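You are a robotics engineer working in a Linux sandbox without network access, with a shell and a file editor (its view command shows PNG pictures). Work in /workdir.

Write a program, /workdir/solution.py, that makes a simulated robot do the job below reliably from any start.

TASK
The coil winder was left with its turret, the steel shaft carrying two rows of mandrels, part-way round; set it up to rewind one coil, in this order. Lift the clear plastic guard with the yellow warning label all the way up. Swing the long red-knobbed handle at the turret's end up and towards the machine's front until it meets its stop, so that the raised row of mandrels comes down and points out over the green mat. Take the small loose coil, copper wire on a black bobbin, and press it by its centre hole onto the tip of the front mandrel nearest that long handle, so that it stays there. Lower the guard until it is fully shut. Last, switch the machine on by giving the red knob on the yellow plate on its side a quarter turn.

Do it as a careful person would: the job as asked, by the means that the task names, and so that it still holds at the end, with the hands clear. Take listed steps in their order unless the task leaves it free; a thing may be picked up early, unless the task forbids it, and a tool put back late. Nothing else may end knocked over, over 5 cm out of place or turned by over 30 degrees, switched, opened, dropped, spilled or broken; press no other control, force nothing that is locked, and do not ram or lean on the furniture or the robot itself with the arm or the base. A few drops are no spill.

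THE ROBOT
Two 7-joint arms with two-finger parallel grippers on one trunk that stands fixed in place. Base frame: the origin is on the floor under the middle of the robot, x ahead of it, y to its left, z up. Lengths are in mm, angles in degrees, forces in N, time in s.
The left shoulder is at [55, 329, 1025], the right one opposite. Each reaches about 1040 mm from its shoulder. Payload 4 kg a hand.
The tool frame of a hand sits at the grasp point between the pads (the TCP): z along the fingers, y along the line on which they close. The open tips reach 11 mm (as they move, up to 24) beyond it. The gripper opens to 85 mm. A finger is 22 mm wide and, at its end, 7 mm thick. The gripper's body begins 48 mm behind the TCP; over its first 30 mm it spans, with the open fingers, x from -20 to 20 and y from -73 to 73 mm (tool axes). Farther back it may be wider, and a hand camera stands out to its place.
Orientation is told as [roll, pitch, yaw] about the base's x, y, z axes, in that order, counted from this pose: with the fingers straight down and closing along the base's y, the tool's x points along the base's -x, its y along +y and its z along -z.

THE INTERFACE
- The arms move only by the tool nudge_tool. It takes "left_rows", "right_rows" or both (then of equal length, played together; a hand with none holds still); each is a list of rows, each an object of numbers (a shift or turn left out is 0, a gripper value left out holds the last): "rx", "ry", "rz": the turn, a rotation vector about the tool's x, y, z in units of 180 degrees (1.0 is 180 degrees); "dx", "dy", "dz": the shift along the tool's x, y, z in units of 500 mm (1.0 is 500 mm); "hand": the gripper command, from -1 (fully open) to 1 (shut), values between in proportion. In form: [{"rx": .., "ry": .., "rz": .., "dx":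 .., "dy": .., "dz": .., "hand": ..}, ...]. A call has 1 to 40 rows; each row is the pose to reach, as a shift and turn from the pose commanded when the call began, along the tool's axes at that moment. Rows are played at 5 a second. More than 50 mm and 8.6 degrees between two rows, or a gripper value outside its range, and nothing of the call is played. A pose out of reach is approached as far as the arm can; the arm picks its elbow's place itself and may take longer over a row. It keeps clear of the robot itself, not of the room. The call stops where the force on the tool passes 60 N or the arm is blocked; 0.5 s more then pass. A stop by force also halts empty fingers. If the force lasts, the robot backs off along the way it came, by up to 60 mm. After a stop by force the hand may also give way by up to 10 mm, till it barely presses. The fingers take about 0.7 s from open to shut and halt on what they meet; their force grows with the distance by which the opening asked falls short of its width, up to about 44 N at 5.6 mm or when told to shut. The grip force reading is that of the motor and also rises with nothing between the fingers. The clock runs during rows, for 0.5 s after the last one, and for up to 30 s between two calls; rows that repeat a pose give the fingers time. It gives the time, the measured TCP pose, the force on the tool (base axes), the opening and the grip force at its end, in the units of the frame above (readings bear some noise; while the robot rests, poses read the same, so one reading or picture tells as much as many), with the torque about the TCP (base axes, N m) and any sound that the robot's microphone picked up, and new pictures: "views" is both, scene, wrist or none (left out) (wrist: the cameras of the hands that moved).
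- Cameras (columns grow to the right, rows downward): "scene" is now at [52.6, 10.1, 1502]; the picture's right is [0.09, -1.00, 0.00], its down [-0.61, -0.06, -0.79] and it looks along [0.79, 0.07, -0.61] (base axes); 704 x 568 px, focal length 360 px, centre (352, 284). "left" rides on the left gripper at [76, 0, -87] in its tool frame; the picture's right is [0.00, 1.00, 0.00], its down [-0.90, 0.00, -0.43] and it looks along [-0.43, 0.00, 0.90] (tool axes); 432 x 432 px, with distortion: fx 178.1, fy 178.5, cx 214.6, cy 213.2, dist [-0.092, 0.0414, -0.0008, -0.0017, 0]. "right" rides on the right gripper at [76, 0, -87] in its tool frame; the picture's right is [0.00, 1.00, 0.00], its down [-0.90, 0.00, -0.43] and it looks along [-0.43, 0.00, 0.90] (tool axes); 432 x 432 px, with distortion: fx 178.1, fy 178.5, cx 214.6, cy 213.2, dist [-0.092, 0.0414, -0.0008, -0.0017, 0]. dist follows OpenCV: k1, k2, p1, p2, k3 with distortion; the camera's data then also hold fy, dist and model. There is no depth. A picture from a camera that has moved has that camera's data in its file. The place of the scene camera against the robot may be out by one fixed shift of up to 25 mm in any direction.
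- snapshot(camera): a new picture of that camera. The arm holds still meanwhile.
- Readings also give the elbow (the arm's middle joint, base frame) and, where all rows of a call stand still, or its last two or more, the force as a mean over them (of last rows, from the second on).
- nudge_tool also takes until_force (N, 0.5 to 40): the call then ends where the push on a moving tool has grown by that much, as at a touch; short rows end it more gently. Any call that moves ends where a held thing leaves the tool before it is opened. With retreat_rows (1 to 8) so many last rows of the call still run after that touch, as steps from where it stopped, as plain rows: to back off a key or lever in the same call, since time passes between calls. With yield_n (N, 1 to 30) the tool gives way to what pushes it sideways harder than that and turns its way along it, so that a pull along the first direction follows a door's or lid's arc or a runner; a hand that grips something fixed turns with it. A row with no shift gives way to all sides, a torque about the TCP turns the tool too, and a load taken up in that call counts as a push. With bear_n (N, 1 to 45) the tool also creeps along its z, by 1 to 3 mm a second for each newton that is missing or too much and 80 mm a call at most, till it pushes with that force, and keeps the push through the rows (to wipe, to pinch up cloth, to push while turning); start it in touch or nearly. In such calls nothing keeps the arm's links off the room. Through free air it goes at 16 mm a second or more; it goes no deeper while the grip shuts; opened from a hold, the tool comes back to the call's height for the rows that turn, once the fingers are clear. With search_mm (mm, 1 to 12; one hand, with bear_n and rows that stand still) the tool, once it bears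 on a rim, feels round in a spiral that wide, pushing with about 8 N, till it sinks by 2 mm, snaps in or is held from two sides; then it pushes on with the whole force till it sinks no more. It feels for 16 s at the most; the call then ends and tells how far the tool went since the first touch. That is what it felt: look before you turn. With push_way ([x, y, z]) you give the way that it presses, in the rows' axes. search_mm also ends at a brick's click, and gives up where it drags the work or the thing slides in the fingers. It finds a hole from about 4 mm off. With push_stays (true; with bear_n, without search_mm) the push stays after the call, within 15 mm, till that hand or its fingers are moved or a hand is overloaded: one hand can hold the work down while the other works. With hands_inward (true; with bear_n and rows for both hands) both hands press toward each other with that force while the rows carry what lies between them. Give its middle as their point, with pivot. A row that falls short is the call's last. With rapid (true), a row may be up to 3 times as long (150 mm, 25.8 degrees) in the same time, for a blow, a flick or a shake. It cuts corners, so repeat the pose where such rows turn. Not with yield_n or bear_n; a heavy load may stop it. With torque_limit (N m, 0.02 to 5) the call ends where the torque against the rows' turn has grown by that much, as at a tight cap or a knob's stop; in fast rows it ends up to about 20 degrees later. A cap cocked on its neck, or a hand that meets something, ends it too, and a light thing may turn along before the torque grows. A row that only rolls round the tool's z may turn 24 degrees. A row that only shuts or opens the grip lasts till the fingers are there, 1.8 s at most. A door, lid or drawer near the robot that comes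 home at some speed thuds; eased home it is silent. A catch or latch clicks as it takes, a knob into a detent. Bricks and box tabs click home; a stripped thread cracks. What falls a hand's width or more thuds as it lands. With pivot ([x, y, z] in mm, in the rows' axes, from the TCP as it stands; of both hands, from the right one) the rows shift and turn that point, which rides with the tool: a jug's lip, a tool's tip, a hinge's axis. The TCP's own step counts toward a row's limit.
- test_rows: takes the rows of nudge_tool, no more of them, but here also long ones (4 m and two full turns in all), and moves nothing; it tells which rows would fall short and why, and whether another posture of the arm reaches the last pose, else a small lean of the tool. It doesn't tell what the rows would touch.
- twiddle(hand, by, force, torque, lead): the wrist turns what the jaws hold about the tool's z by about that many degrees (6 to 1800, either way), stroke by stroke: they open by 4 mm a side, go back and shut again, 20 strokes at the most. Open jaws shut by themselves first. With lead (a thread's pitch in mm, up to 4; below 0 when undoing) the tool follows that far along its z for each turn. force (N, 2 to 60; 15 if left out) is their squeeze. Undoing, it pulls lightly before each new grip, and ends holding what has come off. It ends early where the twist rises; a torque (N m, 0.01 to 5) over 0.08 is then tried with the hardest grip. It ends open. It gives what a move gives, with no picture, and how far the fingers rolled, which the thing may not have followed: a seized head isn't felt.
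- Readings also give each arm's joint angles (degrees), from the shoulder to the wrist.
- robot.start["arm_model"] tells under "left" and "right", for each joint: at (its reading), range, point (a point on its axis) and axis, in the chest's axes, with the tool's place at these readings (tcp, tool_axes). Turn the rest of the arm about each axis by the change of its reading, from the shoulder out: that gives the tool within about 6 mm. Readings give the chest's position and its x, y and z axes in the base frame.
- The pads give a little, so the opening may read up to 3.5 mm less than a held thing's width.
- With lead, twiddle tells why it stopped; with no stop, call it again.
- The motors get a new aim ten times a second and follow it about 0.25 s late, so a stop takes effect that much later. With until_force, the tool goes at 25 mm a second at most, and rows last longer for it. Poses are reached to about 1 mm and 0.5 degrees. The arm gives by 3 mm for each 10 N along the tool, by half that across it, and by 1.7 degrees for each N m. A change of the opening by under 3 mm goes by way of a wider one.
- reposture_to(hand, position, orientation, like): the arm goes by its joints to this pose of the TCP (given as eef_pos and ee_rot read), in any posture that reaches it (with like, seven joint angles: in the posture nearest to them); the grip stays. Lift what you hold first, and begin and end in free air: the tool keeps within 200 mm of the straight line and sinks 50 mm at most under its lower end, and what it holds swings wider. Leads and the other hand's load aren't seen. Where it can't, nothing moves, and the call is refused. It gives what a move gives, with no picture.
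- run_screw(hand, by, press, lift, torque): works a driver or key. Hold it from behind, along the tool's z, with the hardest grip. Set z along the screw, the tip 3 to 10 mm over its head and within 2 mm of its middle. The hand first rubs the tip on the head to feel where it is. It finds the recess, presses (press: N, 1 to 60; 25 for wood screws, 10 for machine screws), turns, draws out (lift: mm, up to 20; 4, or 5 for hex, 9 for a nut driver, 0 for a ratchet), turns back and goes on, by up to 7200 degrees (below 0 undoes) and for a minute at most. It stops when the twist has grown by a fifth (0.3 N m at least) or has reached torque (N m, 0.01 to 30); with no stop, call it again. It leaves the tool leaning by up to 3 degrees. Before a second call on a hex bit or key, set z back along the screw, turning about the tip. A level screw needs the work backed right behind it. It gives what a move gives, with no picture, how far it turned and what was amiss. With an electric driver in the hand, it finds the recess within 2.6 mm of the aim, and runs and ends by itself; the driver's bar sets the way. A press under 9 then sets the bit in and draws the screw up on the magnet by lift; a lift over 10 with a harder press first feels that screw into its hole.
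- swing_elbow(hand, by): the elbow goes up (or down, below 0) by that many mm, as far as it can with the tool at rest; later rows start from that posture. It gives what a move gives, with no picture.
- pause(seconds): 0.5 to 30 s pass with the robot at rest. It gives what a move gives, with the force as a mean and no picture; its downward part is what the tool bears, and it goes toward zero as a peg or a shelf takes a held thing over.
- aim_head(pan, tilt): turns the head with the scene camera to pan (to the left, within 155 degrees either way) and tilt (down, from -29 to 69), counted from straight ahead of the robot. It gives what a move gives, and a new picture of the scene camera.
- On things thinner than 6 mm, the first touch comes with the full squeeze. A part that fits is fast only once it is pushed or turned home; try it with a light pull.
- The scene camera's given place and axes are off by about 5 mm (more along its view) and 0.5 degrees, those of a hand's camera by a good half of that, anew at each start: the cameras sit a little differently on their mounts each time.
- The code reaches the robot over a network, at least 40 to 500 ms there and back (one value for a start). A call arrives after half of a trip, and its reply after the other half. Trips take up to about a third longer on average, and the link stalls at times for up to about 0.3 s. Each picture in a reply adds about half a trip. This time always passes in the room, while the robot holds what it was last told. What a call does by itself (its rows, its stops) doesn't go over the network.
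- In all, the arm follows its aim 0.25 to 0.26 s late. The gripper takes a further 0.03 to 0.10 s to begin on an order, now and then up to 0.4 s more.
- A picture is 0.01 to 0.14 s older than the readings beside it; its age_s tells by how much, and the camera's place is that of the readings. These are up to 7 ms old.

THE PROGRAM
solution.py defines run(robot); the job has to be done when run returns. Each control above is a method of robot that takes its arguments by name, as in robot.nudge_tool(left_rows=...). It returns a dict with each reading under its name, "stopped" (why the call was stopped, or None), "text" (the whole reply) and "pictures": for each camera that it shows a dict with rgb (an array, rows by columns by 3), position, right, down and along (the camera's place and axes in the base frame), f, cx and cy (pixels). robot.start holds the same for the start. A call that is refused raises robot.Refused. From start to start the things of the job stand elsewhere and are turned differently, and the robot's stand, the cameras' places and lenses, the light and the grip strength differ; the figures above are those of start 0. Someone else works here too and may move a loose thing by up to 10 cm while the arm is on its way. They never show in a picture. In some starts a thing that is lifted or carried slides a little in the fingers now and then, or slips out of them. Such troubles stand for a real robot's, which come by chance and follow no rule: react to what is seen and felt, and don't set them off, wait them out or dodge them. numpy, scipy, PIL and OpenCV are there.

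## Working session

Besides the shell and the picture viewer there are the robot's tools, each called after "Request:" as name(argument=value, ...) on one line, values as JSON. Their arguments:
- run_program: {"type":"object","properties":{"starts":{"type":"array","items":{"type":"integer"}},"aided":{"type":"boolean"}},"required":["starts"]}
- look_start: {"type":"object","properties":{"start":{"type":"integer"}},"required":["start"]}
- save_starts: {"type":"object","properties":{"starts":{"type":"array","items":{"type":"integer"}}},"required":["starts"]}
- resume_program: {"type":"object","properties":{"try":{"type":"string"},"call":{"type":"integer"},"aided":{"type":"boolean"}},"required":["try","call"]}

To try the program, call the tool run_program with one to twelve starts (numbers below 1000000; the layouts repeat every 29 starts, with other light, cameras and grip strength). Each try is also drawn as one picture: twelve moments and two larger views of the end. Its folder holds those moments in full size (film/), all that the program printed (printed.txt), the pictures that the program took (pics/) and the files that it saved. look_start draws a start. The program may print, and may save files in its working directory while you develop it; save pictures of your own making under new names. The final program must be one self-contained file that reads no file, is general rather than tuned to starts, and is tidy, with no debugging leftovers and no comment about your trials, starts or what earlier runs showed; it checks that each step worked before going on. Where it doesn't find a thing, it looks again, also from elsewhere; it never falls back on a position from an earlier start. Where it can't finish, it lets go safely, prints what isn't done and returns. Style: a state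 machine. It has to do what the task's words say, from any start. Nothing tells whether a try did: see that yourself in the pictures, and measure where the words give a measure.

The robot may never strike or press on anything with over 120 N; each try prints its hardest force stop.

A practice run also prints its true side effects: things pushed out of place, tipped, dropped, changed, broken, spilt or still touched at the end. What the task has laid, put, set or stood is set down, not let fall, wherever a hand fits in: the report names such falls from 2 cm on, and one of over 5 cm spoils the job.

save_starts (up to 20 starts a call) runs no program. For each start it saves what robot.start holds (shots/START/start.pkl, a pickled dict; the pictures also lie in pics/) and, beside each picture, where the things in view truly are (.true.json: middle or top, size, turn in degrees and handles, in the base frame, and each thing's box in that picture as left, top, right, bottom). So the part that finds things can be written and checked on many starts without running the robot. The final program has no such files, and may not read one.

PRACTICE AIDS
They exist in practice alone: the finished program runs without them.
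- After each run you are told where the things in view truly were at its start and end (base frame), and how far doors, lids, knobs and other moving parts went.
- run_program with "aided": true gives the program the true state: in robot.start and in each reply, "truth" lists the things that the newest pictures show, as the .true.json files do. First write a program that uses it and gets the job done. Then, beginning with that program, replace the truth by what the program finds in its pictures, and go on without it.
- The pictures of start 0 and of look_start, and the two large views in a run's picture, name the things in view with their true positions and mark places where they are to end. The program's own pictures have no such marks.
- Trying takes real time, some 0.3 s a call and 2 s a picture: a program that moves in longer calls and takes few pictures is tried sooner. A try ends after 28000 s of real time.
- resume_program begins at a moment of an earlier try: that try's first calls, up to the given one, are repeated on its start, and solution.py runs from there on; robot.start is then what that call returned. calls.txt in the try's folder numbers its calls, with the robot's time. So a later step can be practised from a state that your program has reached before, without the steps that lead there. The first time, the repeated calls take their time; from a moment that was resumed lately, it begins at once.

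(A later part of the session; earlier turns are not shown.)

```bash
cd /workdir; ls; cat build.sh; wc -l src/*; cat src/a_head.py src/b_plan.py
```

```text
__pycache__
build.sh
crop.py
dev
lg.sh
mont.py
pics
pr.sh
runs
shots
solution.py
src
start0
tab.py
v
#!/bin/sh
# build.sh [dev [extra]]
cd /workdir
cat src/*.py > solution.py
[ -n "$1" ] && cat dev/wrap.py >> solution.py
[ -n "$2" ] && cat "$2" >> solution.py
python3 -m py_compile solution.py && wc -l solution.py
  115 src/a_head.py
  137 src/b_plan.py
  273 src/c_rig.py
  240 src/d_see.py
  159 src/e_coil.py
  173 src/f_ways.py
  416 src/g_job.py
 1513 total
"""Sets up the coil winder: guard up, turret round, coil on, guard down, switch on.

Lengths are in mm, angles in degrees and forces in N. Once the machine is found, all poses are in the
machine's frame: X along the turret's shaft away from the long handle, Y towards the green mat, Z up,
with the origin on the floor under the middle of the shaft.
"""
import itertools
from collections import Counter, namedtuple
from contextlib import suppress
from enum import Enum
from functools import partial

import cv2
import numpy as np
from scipy import ndimage
from scipy.optimize import least_squares, minimize_scalar
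from scipy.spatial.distance import cdist
from scipy.spatial.transform import Rotation

X, Y, Z = np.eye(3)
SIDES = ("left", "right")

# The hand
FINGERS_DOWN = np.diag([-1.0, 1.0, -1.0])
FULL_OPENING = 85.0
LENS = np.array([76.0, 0.0, -87.0])
LENS_TILT = 25.6
FINGERTIP = 22.0
PAD_HALF_WIDTH = 11.0

# The machine's dimensions
BENCH_Z, MAT_Z = 710.0, 800.0
SHAFT = np.array([0.0, 0.0, 972.0])
BALL = np.array([-441.5, -11.5, 1060.8])
BALL_RADIUS = 17.0
HINGE = np.array([0.0, -294.0, 1122.0])
BOW = np.array([-137.0, -174.0, 1124.0])
GUARD_SWING = 100.0
SWITCH = np.array([-335.0, -309.0, 945.0])
PIN_TIP = np.array([-226.0, 127.0, 937.0])
BENCH = (-420.0, 800.0, -890.0, 605.0, 0.0, BENCH_Z)
MAT = (-301.5, 300.0, 60.0, 214.8, MAT_Z, MAT_Z)
PLATE = (-327.3, -323.0, -332.7, -285.7, 923.0, 970.0)
LABEL = (-20.0, 61.0, -237.3, -217.0, 1090.0, 1090.0)
COIL = np.array([25.6, 23.4, 19.0])


class Trouble(Exception):
    """A step that did not go as planned."""


# ---------------------------------------------------------------- geometry

Pose = namedtuple("Pose", "p R")


def vec(*values):
    return np.array(values, float)


def unit(v):
    return np.asarray(v, float) / np.linalg.norm(v, axis=-1, keepdims=True)


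def turn(axis, degrees):
    return Rotation.from_rotvec(unit(axis) * np.radians(degrees)).as_matrix()


def axes(z, x):
    """The rotation with this z axis and an x axis as near to `x` as it can be."""
    z = unit(z)
    x = unit(x - z * (x @ z))
    return np.column_stack([x, np.cross(z, x), z])


def swung(point, pivot, degrees):
    """A point of a part that has turned about an axis along X through `pivot`."""
    return (point - pivot) @ turn(X, degrees).T + pivot


def backed(pose, distance):
    return Pose(pose.p - distance * pose.R[:, 2], pose.R)


def shifted(pose, shift):
    return Pose(pose.p + shift, pose.R)


def looking(eye, target, up):
    """The tool pose that puts its camera at `eye`, aimed at `target`, with `up` at the picture's top."""
    R = axes(target - eye, up) @ turn(Y, LENS_TILT)
    return Pose(eye - R @ LENS, R)


def between(start, end, step, angle):
    """Evenly spaced poses from just after `start` to `end`."""
    twist = Rotation.from_matrix(start.R.T @ end.R).as_rotvec()
    count = max(np.linalg.norm(end.p - start.p) / step, np.degrees(np.linalg.norm(twist)) / angle, 1)
    parts = np.linspace(0, 1, int(np.ceil(count)) + 1)[1:]
    return [Pose(start.p + s * (end.p - start.p), start.R @ Rotation.from_rotvec(s * twist).as_matrix())
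            for s in parts]


def corners(box):
    """The corners of a box that is given as (x0, x1, y0, y1, z0, z1)."""
    return np.array(list(itertools.product(box[:2], box[2:4], box[4:])), float)


def other(side):
    return SIDES[1 - SIDES.index(side)]


def wrapped(degrees, period=360.0):
    return (degrees + period / 2) % period - period / 2


# ---------------------------------------------------------------- the arms and the room

class Chain:
    """Kinematics of one arm in the base frame, for arrays of postures."""

    LEVER = 300.0

    def __init__(self, start, side):
        model = start["arm_model"][side]
        chest, origin = np.array(start["chest axes"]).T, np.array(start["chest position"])
        self.points = np.array(model["point"]) @ chest.T + origin
        self.axes = unit(np.array(model["axis"]) @ chest.T)
        self.tcp = chest @ model["tcp"] + origin
        self.tool = Rotation.from_matrix(chest @ np.array(model["tool_axes"]).T).as_matrix()
        self.at = np.array(model["at"])
        self.low, self.high = np.array(model["range"]).T
        self.cross = np.array([np.cross(np.eye(3), axis) for axis in self.axes])
        x, y, _ = self.points[0]
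        self.post = (x - 42, x + 42, y - 42, y + 42, 740, 1060)

    def forward(self, q):
        """The tool's pose, and a point on and the direction of each joint's axis."""
        angle = np.radians(q - self.at)[..., None, None]
        turns = np.eye(3) + np.sin(angle) * self.cross + (1 - np.cos(angle)) * (self.cross @ self.cross)
        R, t = np.broadcast_to(np.eye(3), q.shape[:-1] + (3, 3)), 0.0
        points, directions = np.empty((2,) + q.shape + (3,))
        for i in range(7):
            points[..., i, :] = R @ self.points[i] + t
            directions[..., i, :] = R @ self.axes[i]
            R = R @ turns[..., i, :, :]
            t = points[..., i, :] - R @ self.points[i]
        return Pose(R @ self.tcp + t, R @ self.tool), points, directions

    def jacobian(self, q):
        """The tool's pose, and how each joint moves it (in units of LEVER) and turns it."""
        tool, points, directions = self.forward(q)
        return tool, np.concatenate([np.cross(directions, tool.p[..., None, :] - points) / self.LEVER, directions], -1)

    def inverse(self, q, goal, rounds):
        """Moves the postures `q` towards `goal` by least joint motion; also gives the miss in mm."""
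        for left in range(rounds, -1, -1):
            tool, J = self.jacobian(q)
            twist = Rotation.from_matrix(goal.R @ tool.R.swapaxes(1, 2)).as_rotvec()
            miss = np.concatenate([(goal.p - tool.p) / self.LEVER, twist], -1)
            if left:
                step = (J @ np.linalg.solve(J.swapaxes(1, 2) @ J + 1e-3 * np.eye(6), miss[..., None]))[..., 0]
                step /= np.maximum(1, np.abs(step).max(-1, keepdims=True) / 0.6)
                q = np.clip(q + np.degrees(step), self.low, self.high)
        return q, np.linalg.norm(miss, axis=-1) * self.LEVER

    def freedom(self, q):
        """How far the posture is from the joints' ends and from postures that jam, scaled to compare with mm."""
        J = self.jacobian(q)[1]
        ends = np.minimum(q - self.low, self.high - q) * [2.5, 3, 2.5, 7, 2.5, 3, 2.5]
        return np.minimum(ends.min(-1), 65 * np.sqrt(np.abs(np.linalg.det(J.swapaxes(-1, -2) @ J))))

    def balls(self, q, opening):
        """Spheres that cover the arm: upper arm, forearm, hand, and last the four of the fingers."""
        tool, points, _ = self.forward(q)
        shoulder, elbow, wrist = points[..., 1, :], points[..., 3, :], points[..., 5, :]
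        arm = [shoulder + s * (elbow - shoulder) for s in np.linspace(0, 1, 7)]
        arm += [elbow + s * (wrist - elbow) for s in np.linspace(0, 1, 6)[1:]]
        half = opening / 2
        hand = np.array(
            [(0, 0, -255, 48), (0, 0, -205, 45), (0, 0, -160, 44), (0, 0, -120, 42), (0, 0, -85, 34),
             (81, 0, -97, 18), (55, 0, -112, 14), (56, 25, -153, 22), (56, -25, -153, 22), (-47, 0, -106, 19)]
            + [(0, s * (26 + half * 0.65), -62, 22) for s in (-1, 1)]
            + [(0, s * (half + 14), -32, 17) for s in (-1, 1)]
            + [(0, s * (half + 2), z, 12) for z in (-6, 11 - half / 4) for s in (-1, 1)], float)
        centres = tool.p[..., None, :] + hand[:, :3] @ np.swapaxes(tool.R, -1, -2)
        radii = np.concatenate([[62, 58, 54, 52, 52, 56, 62, 54, 50, 50, 52, 58], hand[:, 3]])
        return np.concatenate([np.stack(arm, -2), centres], -2), radii


def box_distance(points, boxes):
    """Distance of each point from the nearest of some boxes, given as (x0, x1, y0, y1, z0, z1)."""
    boxes = np.asarray(boxes, np.float32)
    points = points.astype(np.float32)
    total = 0
    for i in range(3):
        along = points[..., i, None]
        total = total + np.maximum(np.maximum(boxes[:, 2 * i] - along, along - boxes[:, 2 * i + 1]), 0) ** 2
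    return np.sqrt(total.min(-1))


TRUNK = [(-130, 170, -462, 462, 0, 742), (-75, -25, -25, 25, 740, 1450), (-130, 85, -110, 110, 1430, 1600)]
FIXTURES = [
    BENCH,
    (-2500, 800, -1500, -880, 0, 2500),             # wall
    (-2500, -1080, -890, -400, 0, 1000),            # cabinet
    (-2500, 800, 620, 2500, 0, 830),                # crate of spare bobbins
    (-2500, 0, -890, 620, 0, 600),                  # parcels on the floor
    (-400, -340, -890, -820, 700, 990),             # plug
    (-303, 305, -250, 216, 786, MAT_Z),             # shelf with the mat
    (-255, 260, -250, 120, BENCH_Z, 786),
    (-275, 290, -250, 85, MAT_Z, 828),              # empty bobbins
    (-200, 290, -250, 60, MAT_Z, 850),
    (-90, 10, 200, 275, BENCH_Z, 810),              # tape
    (-320, -280, -165, 68, BENCH_Z, 830),           # turret's pedestal
    (-320, -280, -165, 60, 830, 900),
    (-325, -285, -75, 50, 900, 1012),
    (-345, -300, -46, 46, 926, 1018),               # hub
    (-367, -340, -24, 24, 948, 996),
    (-300, 400, -55, 55, 915, 1025),                # shaft
    (-323, 330, -582, -243, BENCH_Z, 1106),         # housing
    (-217, -183, -316, -235, 1100, 1136),           # guard's hinge
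    (-233, 285, -530, -514, 1100, 1240),            # tensioners
    (-243, 292, -567, -481, 1234, 1316),
    (-231, 280, -490, -330, 1312, 1356),
    (330, 700, -300, 300, BENCH_Z, 1200),           # control panel
]
SWITCH_BOX = [(-356, -320, -334, -284, 920, 970)]
GUARD = [(-340, 385, -246, -92, 1085, 1093), (-340, -332, -246, -92, 975, 1093),
         (-212, -188, -250, -180, 1093, 1102), (-212, -188, -290, -228, 1093, 1133)]
BOW_BOX = [(-150, -50, -179, -169, 1093, 1129)]
MANDRELS = [(-245, 300, 0, 108, 922, 975), (-250, 300, -128, 0, 969, 1022), (-140, 280, 100, 128, 932, 942)]
PIN_BOX = [(-240, -212, 100, 128, 923, 951)]
HUB = np.array([-360.0, -2.0, 982.0])

Setting = namedtuple("Setting", "guard turret")
"""How far the guard is up, and how far the turret is from its front stop."""


def room_distance(points, setting, holding=None):
    """Distance of points from the machine and the furniture, less the part that the hand is `holding`."""
    guard = GUARD + (BOW_BOX if holding != "bow" else [])
    mandrels = MANDRELS + (PIN_BOX if holding != "coil" else [])
    fixtures = FIXTURES + (SWITCH_BOX if holding != "switch" else [])
    distance = np.minimum(box_distance(points, fixtures), box_distance(swung(points, HINGE, -setting.guard), guard))
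    distance = np.minimum(distance, box_distance(swung(points, SHAFT, -setting.turret), mandrels))
    if holding != "ball":
        hub, ball = swung(np.array([HUB, BALL]), SHAFT, setting.turret)
        along = np.clip((points - hub) @ (ball - hub) / np.sum((ball - hub) ** 2), 0, 1)[..., None]
        distance = np.minimum(distance, np.linalg.norm(points - hub - along * (ball - hub), axis=-1) - BALL_RADIUS)
    return distance
```

```bash
cd /workdir; cat src/c_rig.py src/d_see.py
```

```text
Move = namedtuple("Move", "side way_in work way_out opening holding settings", defaults=(FULL_OPENING, None, None))
"""A stretch of work for one hand: three lists of poses, its opening, what it holds, the settings it works through."""


class Planner:
    """Tries out motions on a model of the robot and the room.

    An arm is steered by its tool alone and moves its joints as little as it can, so the posture in which it
    arrives depends on the path. Its `ease` is how many mm it has to spare from the room, from the robot's
    body and, scaled to match, from its joints' ends.
    """

    MARGIN = 32.0
    STRIDE = (30.0, 6.0, 7.0)
    """The most that the tool may move and turn, and a joint may turn, in one row of a route."""

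    def __init__(self, start):
        self.state = start
        self.chains = {side: Chain(start, side) for side in SIDES}
        self.frame = Pose(np.zeros(3), np.eye(3))
        self.setting = Setting(guard=0.0, turret=0.0)
        self.random = np.random.default_rng(1)

    def to_base(self, pose):
        return Pose(pose.p @ self.frame.R.T + self.frame.p, self.frame.R @ pose.R)

    def to_machine(self, pose):
        return Pose((pose.p - self.frame.p) @ self.frame.R, self.frame.R.T @ pose.R)

    def joints(self, side):
        return np.array(self.state[side + "_joint angles"], float)

    def opening(self, side):
        return self.state[side + "_width"]

    def gaps(self, side, q, setting, opening, holding=None):
        """For each posture, the hand's gap to the room and the arm's ease."""
        chain, neighbour = self.chains[side], self.chains[other(side)]
        centres, radii = chain.balls(q, opening)
        room = room_distance((centres - self.frame.p) @ self.frame.R, setting, holding) - radii
        room[..., -4:] += 10 if holding else 0
        upper_arm = np.linalg.norm(centres[..., 13:, None, :] - centres[..., None, :6:2, :], axis=-1) - radii[:6:2]
        far, far_radii = neighbour.balls(self.joints(other(side)), FULL_OPENING)
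        body = [box_distance(centres, TRUNK + [neighbour.post]) - radii,
                box_distance(centres[..., 8:, :], [chain.post]) - radii[8:], upper_arm.min(-1) - radii[13:],
                (cdist(centres.reshape(-1, 3), far) - far_radii).min(-1).reshape(room.shape) - radii]
        ease = np.minimum(room[..., :11].min(-1), np.concatenate(body, -1).min(-1) - 15)
        return room[..., 11:].min(-1), np.minimum(ease, chain.freedom(q))

    def stages(self, move):
        """Closely spaced poses all along a move, each with the machine's setting at that moment."""
        settings = move.settings or [self.setting] * len(move.work)
        settings = settings[:1] * len(move.way_in) + settings + settings[-1:] * len(move.way_out)
        poses = move.way_in + move.work + move.way_out
        yield poses[0], settings[0]
        for start, end, setting in zip(poses, poses[1:], settings[1:]):
            yield from ((pose, setting) for pose in between(start, end, 30, 12))

    def rehearse(self, move, q, hopeless=-np.inf):
        """The least gap of the hand and the least ease of the arm when a move is played from these postures."""
        gap, ease = np.full((2, len(q)), np.inf)
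        for pose, setting in self.stages(move):
            before, (q, miss) = q, self.chains[move.side].inverse(q, self.to_base(pose), 3)
            hand, arm = self.gaps(move.side, q, setting, move.opening, move.holding)
            gap = np.minimum(gap, hand)
            ease = np.minimum.reduce([ease, arm, 100 - 2.5 * np.abs(q - before).max(-1), 100 - 60 * np.sqrt(miss)])
            if not np.any(np.minimum(gap, ease) > hopeless):
                break
        return gap, ease

    def rate(self, move):
        """A move's merit, which is how many mm it leaves to spare, the ease to aim at, and postures to begin in."""
        chain, first = self.chains[move.side], self.to_base(next(self.stages(move))[0])
        seeds = np.vstack([self.joints(move.side), 0.8 * self.random.uniform(chain.low, chain.high, (250, 7))])
        q, miss = chain.inverse(seeds, first, 22)
        q = q[miss < 0.5]
        gap, ease = self.rehearse(move, q, hopeless=0)
        wanted = min(0.75 * ease.max(initial=0), self.MARGIN)
        return np.minimum(gap, ease).max(initial=0), wanted, q[ease > wanted]

    def sketch(self, side, goals, bends, density=1.0):
        """Paths of the tool while the joints go to each of the goals on a bent line, and their lengths in rows."""
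        chain, start = self.chains[side], self.joints(side)

        def postures(along):
            waves = np.sin(np.pi * along[..., None] * np.arange(1, bends.shape[1] + 1))
            return start + along[..., None] * (goals - start)[:, None] + waves @ bends

        along = np.linspace(0, 1, 25)
        q = postures(np.tile(along, (len(goals), 1)))
        tool = chain.forward(q)[0]
        turns = np.degrees(np.linalg.norm(np.diff(tool.R, axis=1), axis=(-2, -1))) / np.sqrt(2)
        steps = np.stack([np.linalg.norm(np.diff(tool.p, axis=1), axis=-1), turns, np.abs(np.diff(q, axis=1)).max(-1)], -1)
        runs = np.insert(np.cumsum((steps / self.STRIDE).max(-1) + 1e-6, 1), 0, 0, axis=1)
        even = np.linspace(0, 1, int(density * np.median(runs[:, -1])) + 3)[1:]
        tool = chain.forward(postures(np.array([np.interp(even * run[-1], run, along) for run in runs])))[0]
        return tool, runs[:, -1]

    def lack(self, move, wanted, paths, lengths):
        """The mm of room that each path lacks at each pose and lastly in the move, and the postures at their ends."""
        side, chain = move.side, self.chains[move.side]
        postures, misses = [np.tile(self.joints(side), (len(lengths), 1))], []
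        for p, R in zip(paths.p.swapaxes(0, 1), paths.R.swapaxes(0, 1)):
            q, miss = chain.inverse(postures[-1], Pose(p, R), 2)
            postures.append(q)
            misses.append(miss)
        q = np.stack(postures, 1)
        gaps = np.array(self.gaps(side, q, self.setting, self.opening(side)))
        gone = np.linspace(0, lengths, q.shape[1]).T
        need = np.minimum(gaps[..., :1] + 4 * gone, gaps[..., -1:] + 4 * gone[:, ::-1]) - 3
        lack = (np.minimum(need, self.MARGIN) - gaps).max(0)[:, 1:]
        strain = np.abs(np.diff(q, axis=1)).max(-1) - 1.5 * self.STRIDE[2] * np.maximum(gone[:, 1:2], 1)
        lack = np.maximum.reduce([lack, strain, np.minimum(np.array(misses).T - 3, 60)])
        return np.clip(np.column_stack([lack, wanted - self.rehearse(move, q[:, -1])[1]]), 0, 150), q[:, -1]

    def leads_well(self, move, wanted, path, tolerance):
        """Whether a path from the present posture, followed in small steps, lacks less room than `tolerance`."""
        here = self.to_machine(self.chains[move.side].forward(self.joints(move.side))[0])
        poses = [pose for start, end in zip([here] + path, path) for pose in between(start, end, 18, 3.6)]
        fine = self.to_base(Pose(*(np.array([part]) for part in zip(*poses))))
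        return self.lack(move, wanted, fine, vec(len(path)))[0].max() < tolerance

    def breed(self, move, wanted, goals):
        """A path to a move's first pose that leaves the arm in a good posture, or None.

        Bent joint lines to the `goals` are tried, and the best are varied further for some generations.
        """
        count, best, random = 100, 8, self.random

        def jitter(least, most):
            size = np.exp(random.uniform(np.log(least), np.log(most), (count, 1, 1)))
            return size * random.normal(size=(count, 3, 7)) / [[1], [1.5], [2.5]]

        aims, bends = random.choice(goals, count), jitter(3, 40)
        for _ in range(8):
            paths, lengths = self.sketch(move.side, aims, bends, density=0.9)
            lack, arrived = self.lack(move, wanted, paths, lengths)
            astray = cdist(arrived, goals).min(1) * (lack[:, -1] > 0)
            order = np.argsort(lengths * (lack[:, :-1].mean(1) + 0.4) + 2 * lack[:, -1] + astray)[:best]
            for k in order[lack[order].max(1) < 2]:
                tool = self.sketch(move.side, aims[[k]], bends[[k]])[0]
                path = [self.to_machine(Pose(p, R)) for p, R in zip(tool.p[0], tool.R[0])]
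                if self.leads_well(move, wanted, path, tolerance=4):
                    return path
            parents = np.concatenate([order, random.choice(order, count - best)])
            aims, bends = aims[parents], bends[parents] + jitter(3, 25) * (np.arange(count) >= best)[:, None, None]
        return None

    def route(self, move, wanted, goals):
        """Breeds paths to all the goals, and failing that to each kind of posture among them in turn."""
        path, kinds = self.breed(move, wanted, goals), 0
        goals = goals[np.argsort(np.abs(goals - self.joints(move.side)).sum(-1))]
        while path is None and len(goals) and kinds < 4:
            alike = np.abs(goals - goals[0]).max(-1) < 60
            path, goals, kinds = self.breed(move, wanted, goals[alike]), goals[~alike], kinds + 1
        return path


class Rig(Planner):
    """The robot as seen from the machine's frame, with motions that keep clear of the room."""

    def __init__(self, robot):
        super().__init__(robot.start)
        self.robot, self.parked = robot, set()

    def call(self, control, **arguments):
        self.state = getattr(self.robot, control)(**arguments)
        return self.state["stopped"]

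    def pose(self, side):
        R = Rotation.from_euler("xyz", self.state[side + "_ee_rot"], degrees=True).as_matrix() @ FINGERS_DOWN
        return self.to_machine(Pose(np.array(self.state[side + "_eef_pos"]), R))

    def force(self, side):
        return np.array(self.state[side + "_force"]) @ self.frame.R

    def torque(self, side):
        return np.array(self.state[side + "_wrist_torque"]) @ self.frame.R

    def spheres(self):
        """The middles and radii of spheres that cover both arms."""
        centres, radii = zip(*(self.chains[side].balls(self.joints(side), self.opening(side)) for side in SIDES))
        return (np.vstack(centres) - self.frame.p) @ self.frame.R, np.concatenate(radii)

    def follow(self, side, poses, step=20.0, angle=5.0, rest=2, start=None, **options):
        """Moves the tool through poses on straight lines; tells why it was stopped, if it was.

        `start` is the pose that was last commanded, where a load keeps the tool away from it.
        """
        path = [start or self.pose(side)]
        for pose in poses:
            path += between(path[-1], pose, step, angle)
        path += path[-1:] * rest
        self.parked.discard(side)
        for first in range(0, len(path) - 1, 40):
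            now, rows = path[first], []
            for pose in path[first + 1:first + 41]:
                shift = (pose.p - now.p) @ now.R / 500
                twist = Rotation.from_matrix(now.R.T @ pose.R).as_rotvec() / np.pi
                rows.append(dict(zip(("dx", "dy", "dz", "rx", "ry", "rz"), [*shift.tolist(), *twist.tolist()])))
            if self.call("nudge_tool", **{side + "_rows": rows}, **options):
                break
        return self.state["stopped"]

    def glide(self, side, poses, **options):
        """Like `follow`, where nothing should be met and the last pose has to be reached."""
        stopped = self.follow(side, poses, **options)
        if stopped:
            raise Trouble(f"the hand was stopped: {stopped}")
        if np.linalg.norm(self.pose(side).p - poses[-1].p) > 8:
            raise Trouble("the hand fell short")

    def grip(self, side, opening):
        """Sets the fingers and tells the opening that they reach."""
        if abs(self.opening(side) - opening) > 2:
            self.call("nudge_tool", **{side + "_rows": [{"hand": 1 - 2 * opening / FULL_OPENING}] * 2})
        return self.opening(side)

    def travel(self, move, wanted, goals):
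        """Takes the arm through free air to where a move begins; tells whether it found a way there."""
        for _ in range(5):
            path = self.route(move, wanted, goals)
            if path is None:
                break
            for first in range(0, len(path), 15):
                if self.follow(move.side, path[first:first + 15], step=45, angle=8, rest=1):
                    raise Trouble(f"the arm was stopped on its way: {self.state['stopped']}")
                if not self.leads_well(move, wanted, path[first + 15:] or path[-1:], tolerance=min(12, wanted / 2)):
                    break
            else:
                return True
        return False

    def begin(self, ways, as_move, enough, parking=False):
        """Takes a hand to where the first of the ways begins that has `enough` to spare, or else the best.

        Gives the way that was chosen.
        """
        def ranked():
            tight = []
            for way in ways:
                move = as_move(way)
                if not parking:
                    self.park(other(move.side))
                merit, *plan = self.rate(move)
                if merit >= enough:
                    yield way, move, plan
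                elif merit >= 0.4 * enough:
                    tight.append((merit, (way, move, plan)))
            yield from (option for _, option in sorted(tight, key=lambda pair: -pair[0]))

        for way, move, plan in itertools.islice(ranked(), 4):
            self.grip(move.side, move.opening)
            if self.travel(move, *plan):
                return way
        raise Trouble("the arms find no room for it")

    def place_hand(self, sides, poses, enough, parking=False):
        """Takes a hand to the first of the poses at which there is room, and tells which hand it is."""
        moves = [Move(side, [], [pose], [], max(self.opening(side), 0 if parking else 44))
                 for side in sides for pose in poses]
        return self.begin(moves, lambda move: move, enough, parking).side

    def park(self, side):
        """Folds an idle arm out to its own side."""
        if side not in self.parked:
            shoulder, sign = self.chains[side].points[1], 1 if side == "left" else -1
            outs = [turn(Z, sign * bearing) @ X for bearing in (85, 105, 125, 145, 65, 45)]
            poses = [self.to_machine(Pose(shoulder + 420 * out + 150 * Z, axes(0.6 * out - Z, -out))) for out in outs]
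            self.place_hand([side], poses, enough=50, parking=True)
            self.parked.add(side)


# ---------------------------------------------------------------- seeing the machine

TINTS = {
    "red": (lambda r, g, b: r - np.maximum(g, b), 0.5),
    "yellow": (lambda r, g, b: np.minimum(r, 1.5 * g - 0.5 * r) - b, 0.27),
    "copper": (lambda r, g, b: r - g, 0.4),
    "green": (lambda r, g, b: np.minimum(g - r, 3 * g - 2 * b - r), 0.35),
}
"""For each colour, its strength in a pixel, and the share of the pixel's brightness that this must reach."""


class View:
    """A picture, the machine's setting in it, and the camera's pose in the machine's frame."""

    def __init__(self, camera, picture, setting):
        self.camera, self.setting = camera, setting
        self.rgb = np.asarray(picture["rgb"], np.float32)
        R = Rotation.from_matrix(np.column_stack([picture[axis] for axis in ("right", "down", "along")])).as_matrix()
        self.given = self.pose = Pose(np.array(picture["position"], float), R)
        self.focal = vec(picture["f"], picture.get("fy", picture["f"]))
        self.centre = vec(picture["cx"], picture["cy"])
        self.distortion = np.array(picture.get("dist", np.zeros(5)), float)

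    def project(self, points):
        local = (points - self.pose.p) @ self.pose.R
        depth = np.maximum(local[..., 2], 1e-3 * np.linalg.norm(local, axis=-1))
        x, y = local[..., 0] / depth, local[..., 1] / depth
        k1, k2, p1, p2, k3 = self.distortion
        rr = x * x + y * y
        radial = 1 + rr * (k1 + rr * (k2 + rr * k3)) + 2 * (p1 * y + p2 * x)
        return np.stack([x * radial + p2 * rr, y * radial + p1 * rr], -1) * self.focal + self.centre

    def rays(self, pixels):
        flat = ((np.asarray(pixels, float) - self.centre) / self.focal).reshape(-1, 1, 2)
        plain = cv2.undistortPointsIter(flat, np.eye(3), self.distortion, None, None, (cv2.TERM_CRITERIA_COUNT, 20, 0))
        return unit(np.insert(plain.reshape(np.shape(pixels)), 2, 1, axis=-1)) @ self.pose.R.T

    def on_level(self, pixels, z):
        rays = self.rays(pixels)
        return self.pose.p + rays * (z - self.pose.p[2]) / rays[..., 2:]

    def shows(self, pixels):
        return np.all((pixels > 1) & (pixels < vec(*self.rgb.shape[1::-1]) - 2), -1)

    def strength(self, colour):
        return TINTS[colour][0](*np.moveaxis(self.rgb, -1, 0))

    def tint(self, colour):
        """How much of the colour each pixel has; from 1 on it counts as being of that colour."""
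        return self.strength(colour) / np.maximum(self.rgb.max(-1), 35) / TINTS[colour][1]

    def fill(self, colour, points):
        """For each set of points, the share that has the colour."""
        pixels = self.project(points)
        return np.mean(np.clip(2 * sample(self.tint(colour), pixels) - 1, 0, 1) * self.shows(pixels), -1)

    def outline(self, solid):
        """Points along the outline of a convex solid, and the outward direction at each in the picture."""
        toward = axes(solid.mean(0) - self.pose.p, vec(0.3, 0.5, 0.8))
        local = (solid - self.pose.p) @ toward
        ring = solid[cv2.convexHull(np.float32(1000 * local[:, :2] / local[:, 2:]), returnPoints=False)[:, 0]]
        ring = np.vstack([ring, ring[:1]])
        run = np.concatenate([[0], np.cumsum(np.linalg.norm(np.diff(ring, axis=0), axis=-1))])
        at = np.linspace(0, run[-1], int(np.clip(run[-1] / 8, 32, 200)), endpoint=False) + 1
        points, ahead = (np.column_stack([np.interp(s, run, c) for c in ring.T]) for s in (at, at + 0.5))
        along = self.project(ahead) - self.project(points)
        return points, unit(along[:, ::-1] * [1, -1] + 1e-9)

    def edges(self, colour, points, outward, reach):
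        """Which of the outline's points have the colour's edge within `reach` pixels, and where it is."""
        steps = np.arange(-reach - 2, reach + 2.1, 0.5)
        lines = self.project(points)[:, None] + steps[:, None] * outward[:, None]
        inside, level = sample(self.tint(colour), lines) > 1, sample(self.strength(colour), lines)
        middle = np.arange(4, len(steps) - 4)
        drop = level[:, middle - 1] - level[:, middle + 1]
        drop *= inside[:, middle - 3] & ~inside[:, middle + 4] & self.shows(lines[:, middle])
        k = middle[np.argmax(drop / (1 + (steps[middle] / reach) ** 2), 1)]
        near = np.take_along_axis(level, k[:, None] + np.arange(-4, 5), 1)
        share = np.clip((near - near[:, -1:]) / np.maximum(near[:, :2].max(1, keepdims=True) - near[:, -1:], 1), 0, 1)
        offset = steps[k] + 0.5 * (share.sum(1) - 4.5)
        return drop.max(1) > 4, self.project(points) + offset[:, None] * outward


def sample(image, pixels):
    """The image's values at these (column, row) places."""
    flat = np.float32(np.clip(pixels, -9, 9999)).reshape(-1, pixels.shape[-2], 2)
    values = cv2.remap(np.float32(image), flat, None, cv2.INTER_LINEAR, borderMode=cv2.BORDER_REPLICATE)
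    return values.reshape(pixels.shape[:-1] + image.shape[2:])


def blobs(mask, least):
    """The middles and sizes, in pixels, of a mask's larger patches, the largest first."""
    _, _, stats, middles = cv2.connectedComponentsWithStats(mask.astype(np.uint8))
    order = 1 + np.argsort(-stats[1:, cv2.CC_STAT_AREA])
    order = order[stats[order, cv2.CC_STAT_AREA] >= least]
    return middles[order], stats[order, cv2.CC_STAT_AREA]


GLOBE = unit(np.random.default_rng(0).normal(size=(2000, 3)))


def landmarks(setting):
    """The coloured parts of the machine, each as its colour and a convex solid."""
    return {"ball": ("red", swung(BALL, SHAFT, setting.turret) + BALL_RADIUS * GLOBE),
            "plate": ("yellow", corners(PLATE)),
            "label": ("yellow", swung(corners(LABEL), HINGE, setting.guard)),
            "mat": ("green", corners(MAT))}


def dial(colour, points, pivot, angles):
    return colour, np.array([swung(points, pivot, angle) for angle in angles]), angles


DEPTHS = np.arange(-4.0, 32)
SCALES = {
    "guard": dial("yellow", corners(LABEL).mean(0) + GLOBE[:60] * [32, 7, 0], HINGE, np.arange(-15, 116)),
    "turret": dial("red", BALL + 0.9 * BALL_RADIUS * GLOBE[:60], SHAFT, np.arange(-15, 181)),
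    "switch": dial("red", np.vstack([SWITCH + vec(-16, y, 0) + GLOBE[:30] * [2, 3, 3] for y in (-11, 11)]), SWITCH,
                   np.arange(-45, 136, 3)),
    "coil": ("copper", np.array([PIN_TIP + vec(-9, COIL[2] / 2 - depth, 5) + GLOBE[:60] * [4, 7, 4] for depth in DEPTHS]),
             DEPTHS),
}
"""For each part, the colour that marks it and where that colour is at each of the part's positions."""


def gauge(views, part):
    """The angle of a part that turns, or how far the coil is on the pin; None where the views don't show it."""
    colour, places, positions = SCALES[part]
    fills = np.array([view.fill(colour, places) for view in views])
    total = fills.sum(0)
    if fills[:, np.argmax(total)].max() < 0.45:
        return None
    weights = np.maximum(total - 0.8 * total.max() - 0.2 * total.min(), 0)
    patches = ndimage.label(weights > 0)[0]
    return np.average(positions, weights=weights * (patches == patches[np.argmax(total)]))


class Survey:
    """Where the machine stands and how the cameras sit, fitted to the landmarks' outlines in all pictures.

    The unknowns are the machine's x, y and turn, the angle at which the turret was left, and a shift and
    a turn for each camera. A view whose turret setting is None shows the turret as it was left.
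    """

    CAMERAS = ("scene",) + SIDES
    SPREAD = np.concatenate([[1e4] * 4, [14] * 3, [0.5] * 3] + [[2.5] * 3, [0.3] * 3] * 2)

    def __init__(self):
        self.views, self.values, self.doubt = [], np.zeros(22), self.SPREAD
        self.seen = {}

    @property
    def frame(self):
        return Pose(vec(*self.values[:2], 0), turn(Z, self.values[2]))

    @property
    def turret(self):
        return self.values[3]

    def place(self, *views):
        """Gives the views their poses in the machine's frame."""
        frame, errors = self.frame, self.values[4:].reshape(3, 2, 3)
        turns = Rotation.from_rotvec(errors[:, 1], degrees=True).as_matrix()
        for view in views:
            k = self.CAMERAS.index(view.camera)
            shift = view.given.R @ errors[k, 0] if k else errors[k, 0]
            view.pose = Pose((view.given.p + shift - frame.p) @ frame.R, frame.R.T @ view.given.R @ turns[k])

    def search(self, view):
        """Looks for the machine in one picture: each red patch may be the handle's ball."""
        view.pose = view.given
        gaps = {colour: ndimage.distance_transform_edt(view.tint(colour) < 1) for colour in ("yellow", "green")}
        marks = np.array([corners(PLATE).mean(0), corners(LABEL).mean(0)] + [vec(x, 195, MAT_Z) for x in (-285, 250)]
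                         + [vec(-285, 100, MAT_Z)])
        bearings = np.arange(0.0, 360.0, 2.0)
        turns = np.array([turn(Z, bearing) for bearing in bearings])
        best = (np.inf, None)
        for middle, area in itertools.islice(zip(*blobs(view.tint("red") > 1, 25)), 6):
            for turret in range(10, 171, 10):
                ball = swung(BALL, SHAFT, turret)
                spot = view.on_level(middle, ball[2])
                depth = (spot - view.pose.p) @ view.pose.R[:, 2]
                if depth < 200:
                    continue
                origins = spot - turns @ ball
                pixels = view.project(origins[:, None] + marks @ turns.transpose(0, 2, 1))
                gap = np.hstack([sample(gaps["yellow"], pixels[:, :2]), sample(gaps["green"], pixels[:, 2:])])
                cost = np.where(view.shows(pixels), np.minimum(gap, 20), 20).sum(1)
                cost += 40 * abs(np.log(np.sqrt(area / np.pi) * depth / (view.focal[0] * BALL_RADIUS)))
                k = np.argmin(cost)
                if cost[k] < best[0]:
                    best = (cost[k], [*origins[k, :2], wrapped(bearings[k]), turret])
        if best[0] < 50:
            self.values = np.concatenate([best[1], np.zeros(18)])
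        return best[0] < 50

    def matches(self, reach):
        """The outline points found within `reach` mm of where they are expected, for each view and landmark."""
        found = []
        for view in self.views:
            setting = view.setting if view.setting.turret is not None else view.setting._replace(turret=self.turret)
            for name, (colour, solid) in landmarks(setting).items():
                if not view.shows(view.project(solid)).any():
                    continue
                points, outward = view.outline(solid)
                pixels = reach * view.focal[0] / np.linalg.norm(points - view.pose.p, axis=-1).min()
                good, places = view.edges(colour, points, outward, np.clip(pixels, 1.5, 16))
                if name == "mat":
                    good &= (points[:, 1] > 110) & (points[:, 0] < 250)
                if good.sum() >= 6:
                    found.append((view, name, points[good], outward[good], places[good]))
        return found

    def fit(self, reaches):
        """Improves the unknowns, looking for the outlines within each of the `reaches` (mm) in turn."""
        for reach in reaches:
            self.place(*self.views)
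            found, before = self.matches(reach), self.values.copy()

            def misses(values):
                self.values = values
                self.place(*self.views)
                each = []
                for view, name, points, outward, places in found:
                    if name == "ball" and view.setting.turret is None:
                        points = points + swung(BALL, SHAFT, values[3]) - swung(BALL, SHAFT, before[3])
                    each.append(np.sum((view.project(points) - places) * outward, -1))
                return each

            def residuals(values):
                slack = max(0.5, reach / 8)
                softened = [miss / (1 + (miss / slack) ** 2) ** 0.4 / slack * np.sqrt(8 / max(len(miss), 24))
                            for miss in misses(values)]
                return np.concatenate(softened + [np.concatenate([(values - before)[:4], values[4:]]) / self.SPREAD])

            result = least_squares(residuals, before, x_scale=np.minimum(self.SPREAD, 5), max_nfev=15)
            self.doubt = np.sqrt(np.diag(np.linalg.inv(result.jac.T @ result.jac)))
            self.seen = {(view, name): np.sum(np.abs(miss) < 1) for (view, name, *_), miss in zip(found, misses(result.x))}
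```

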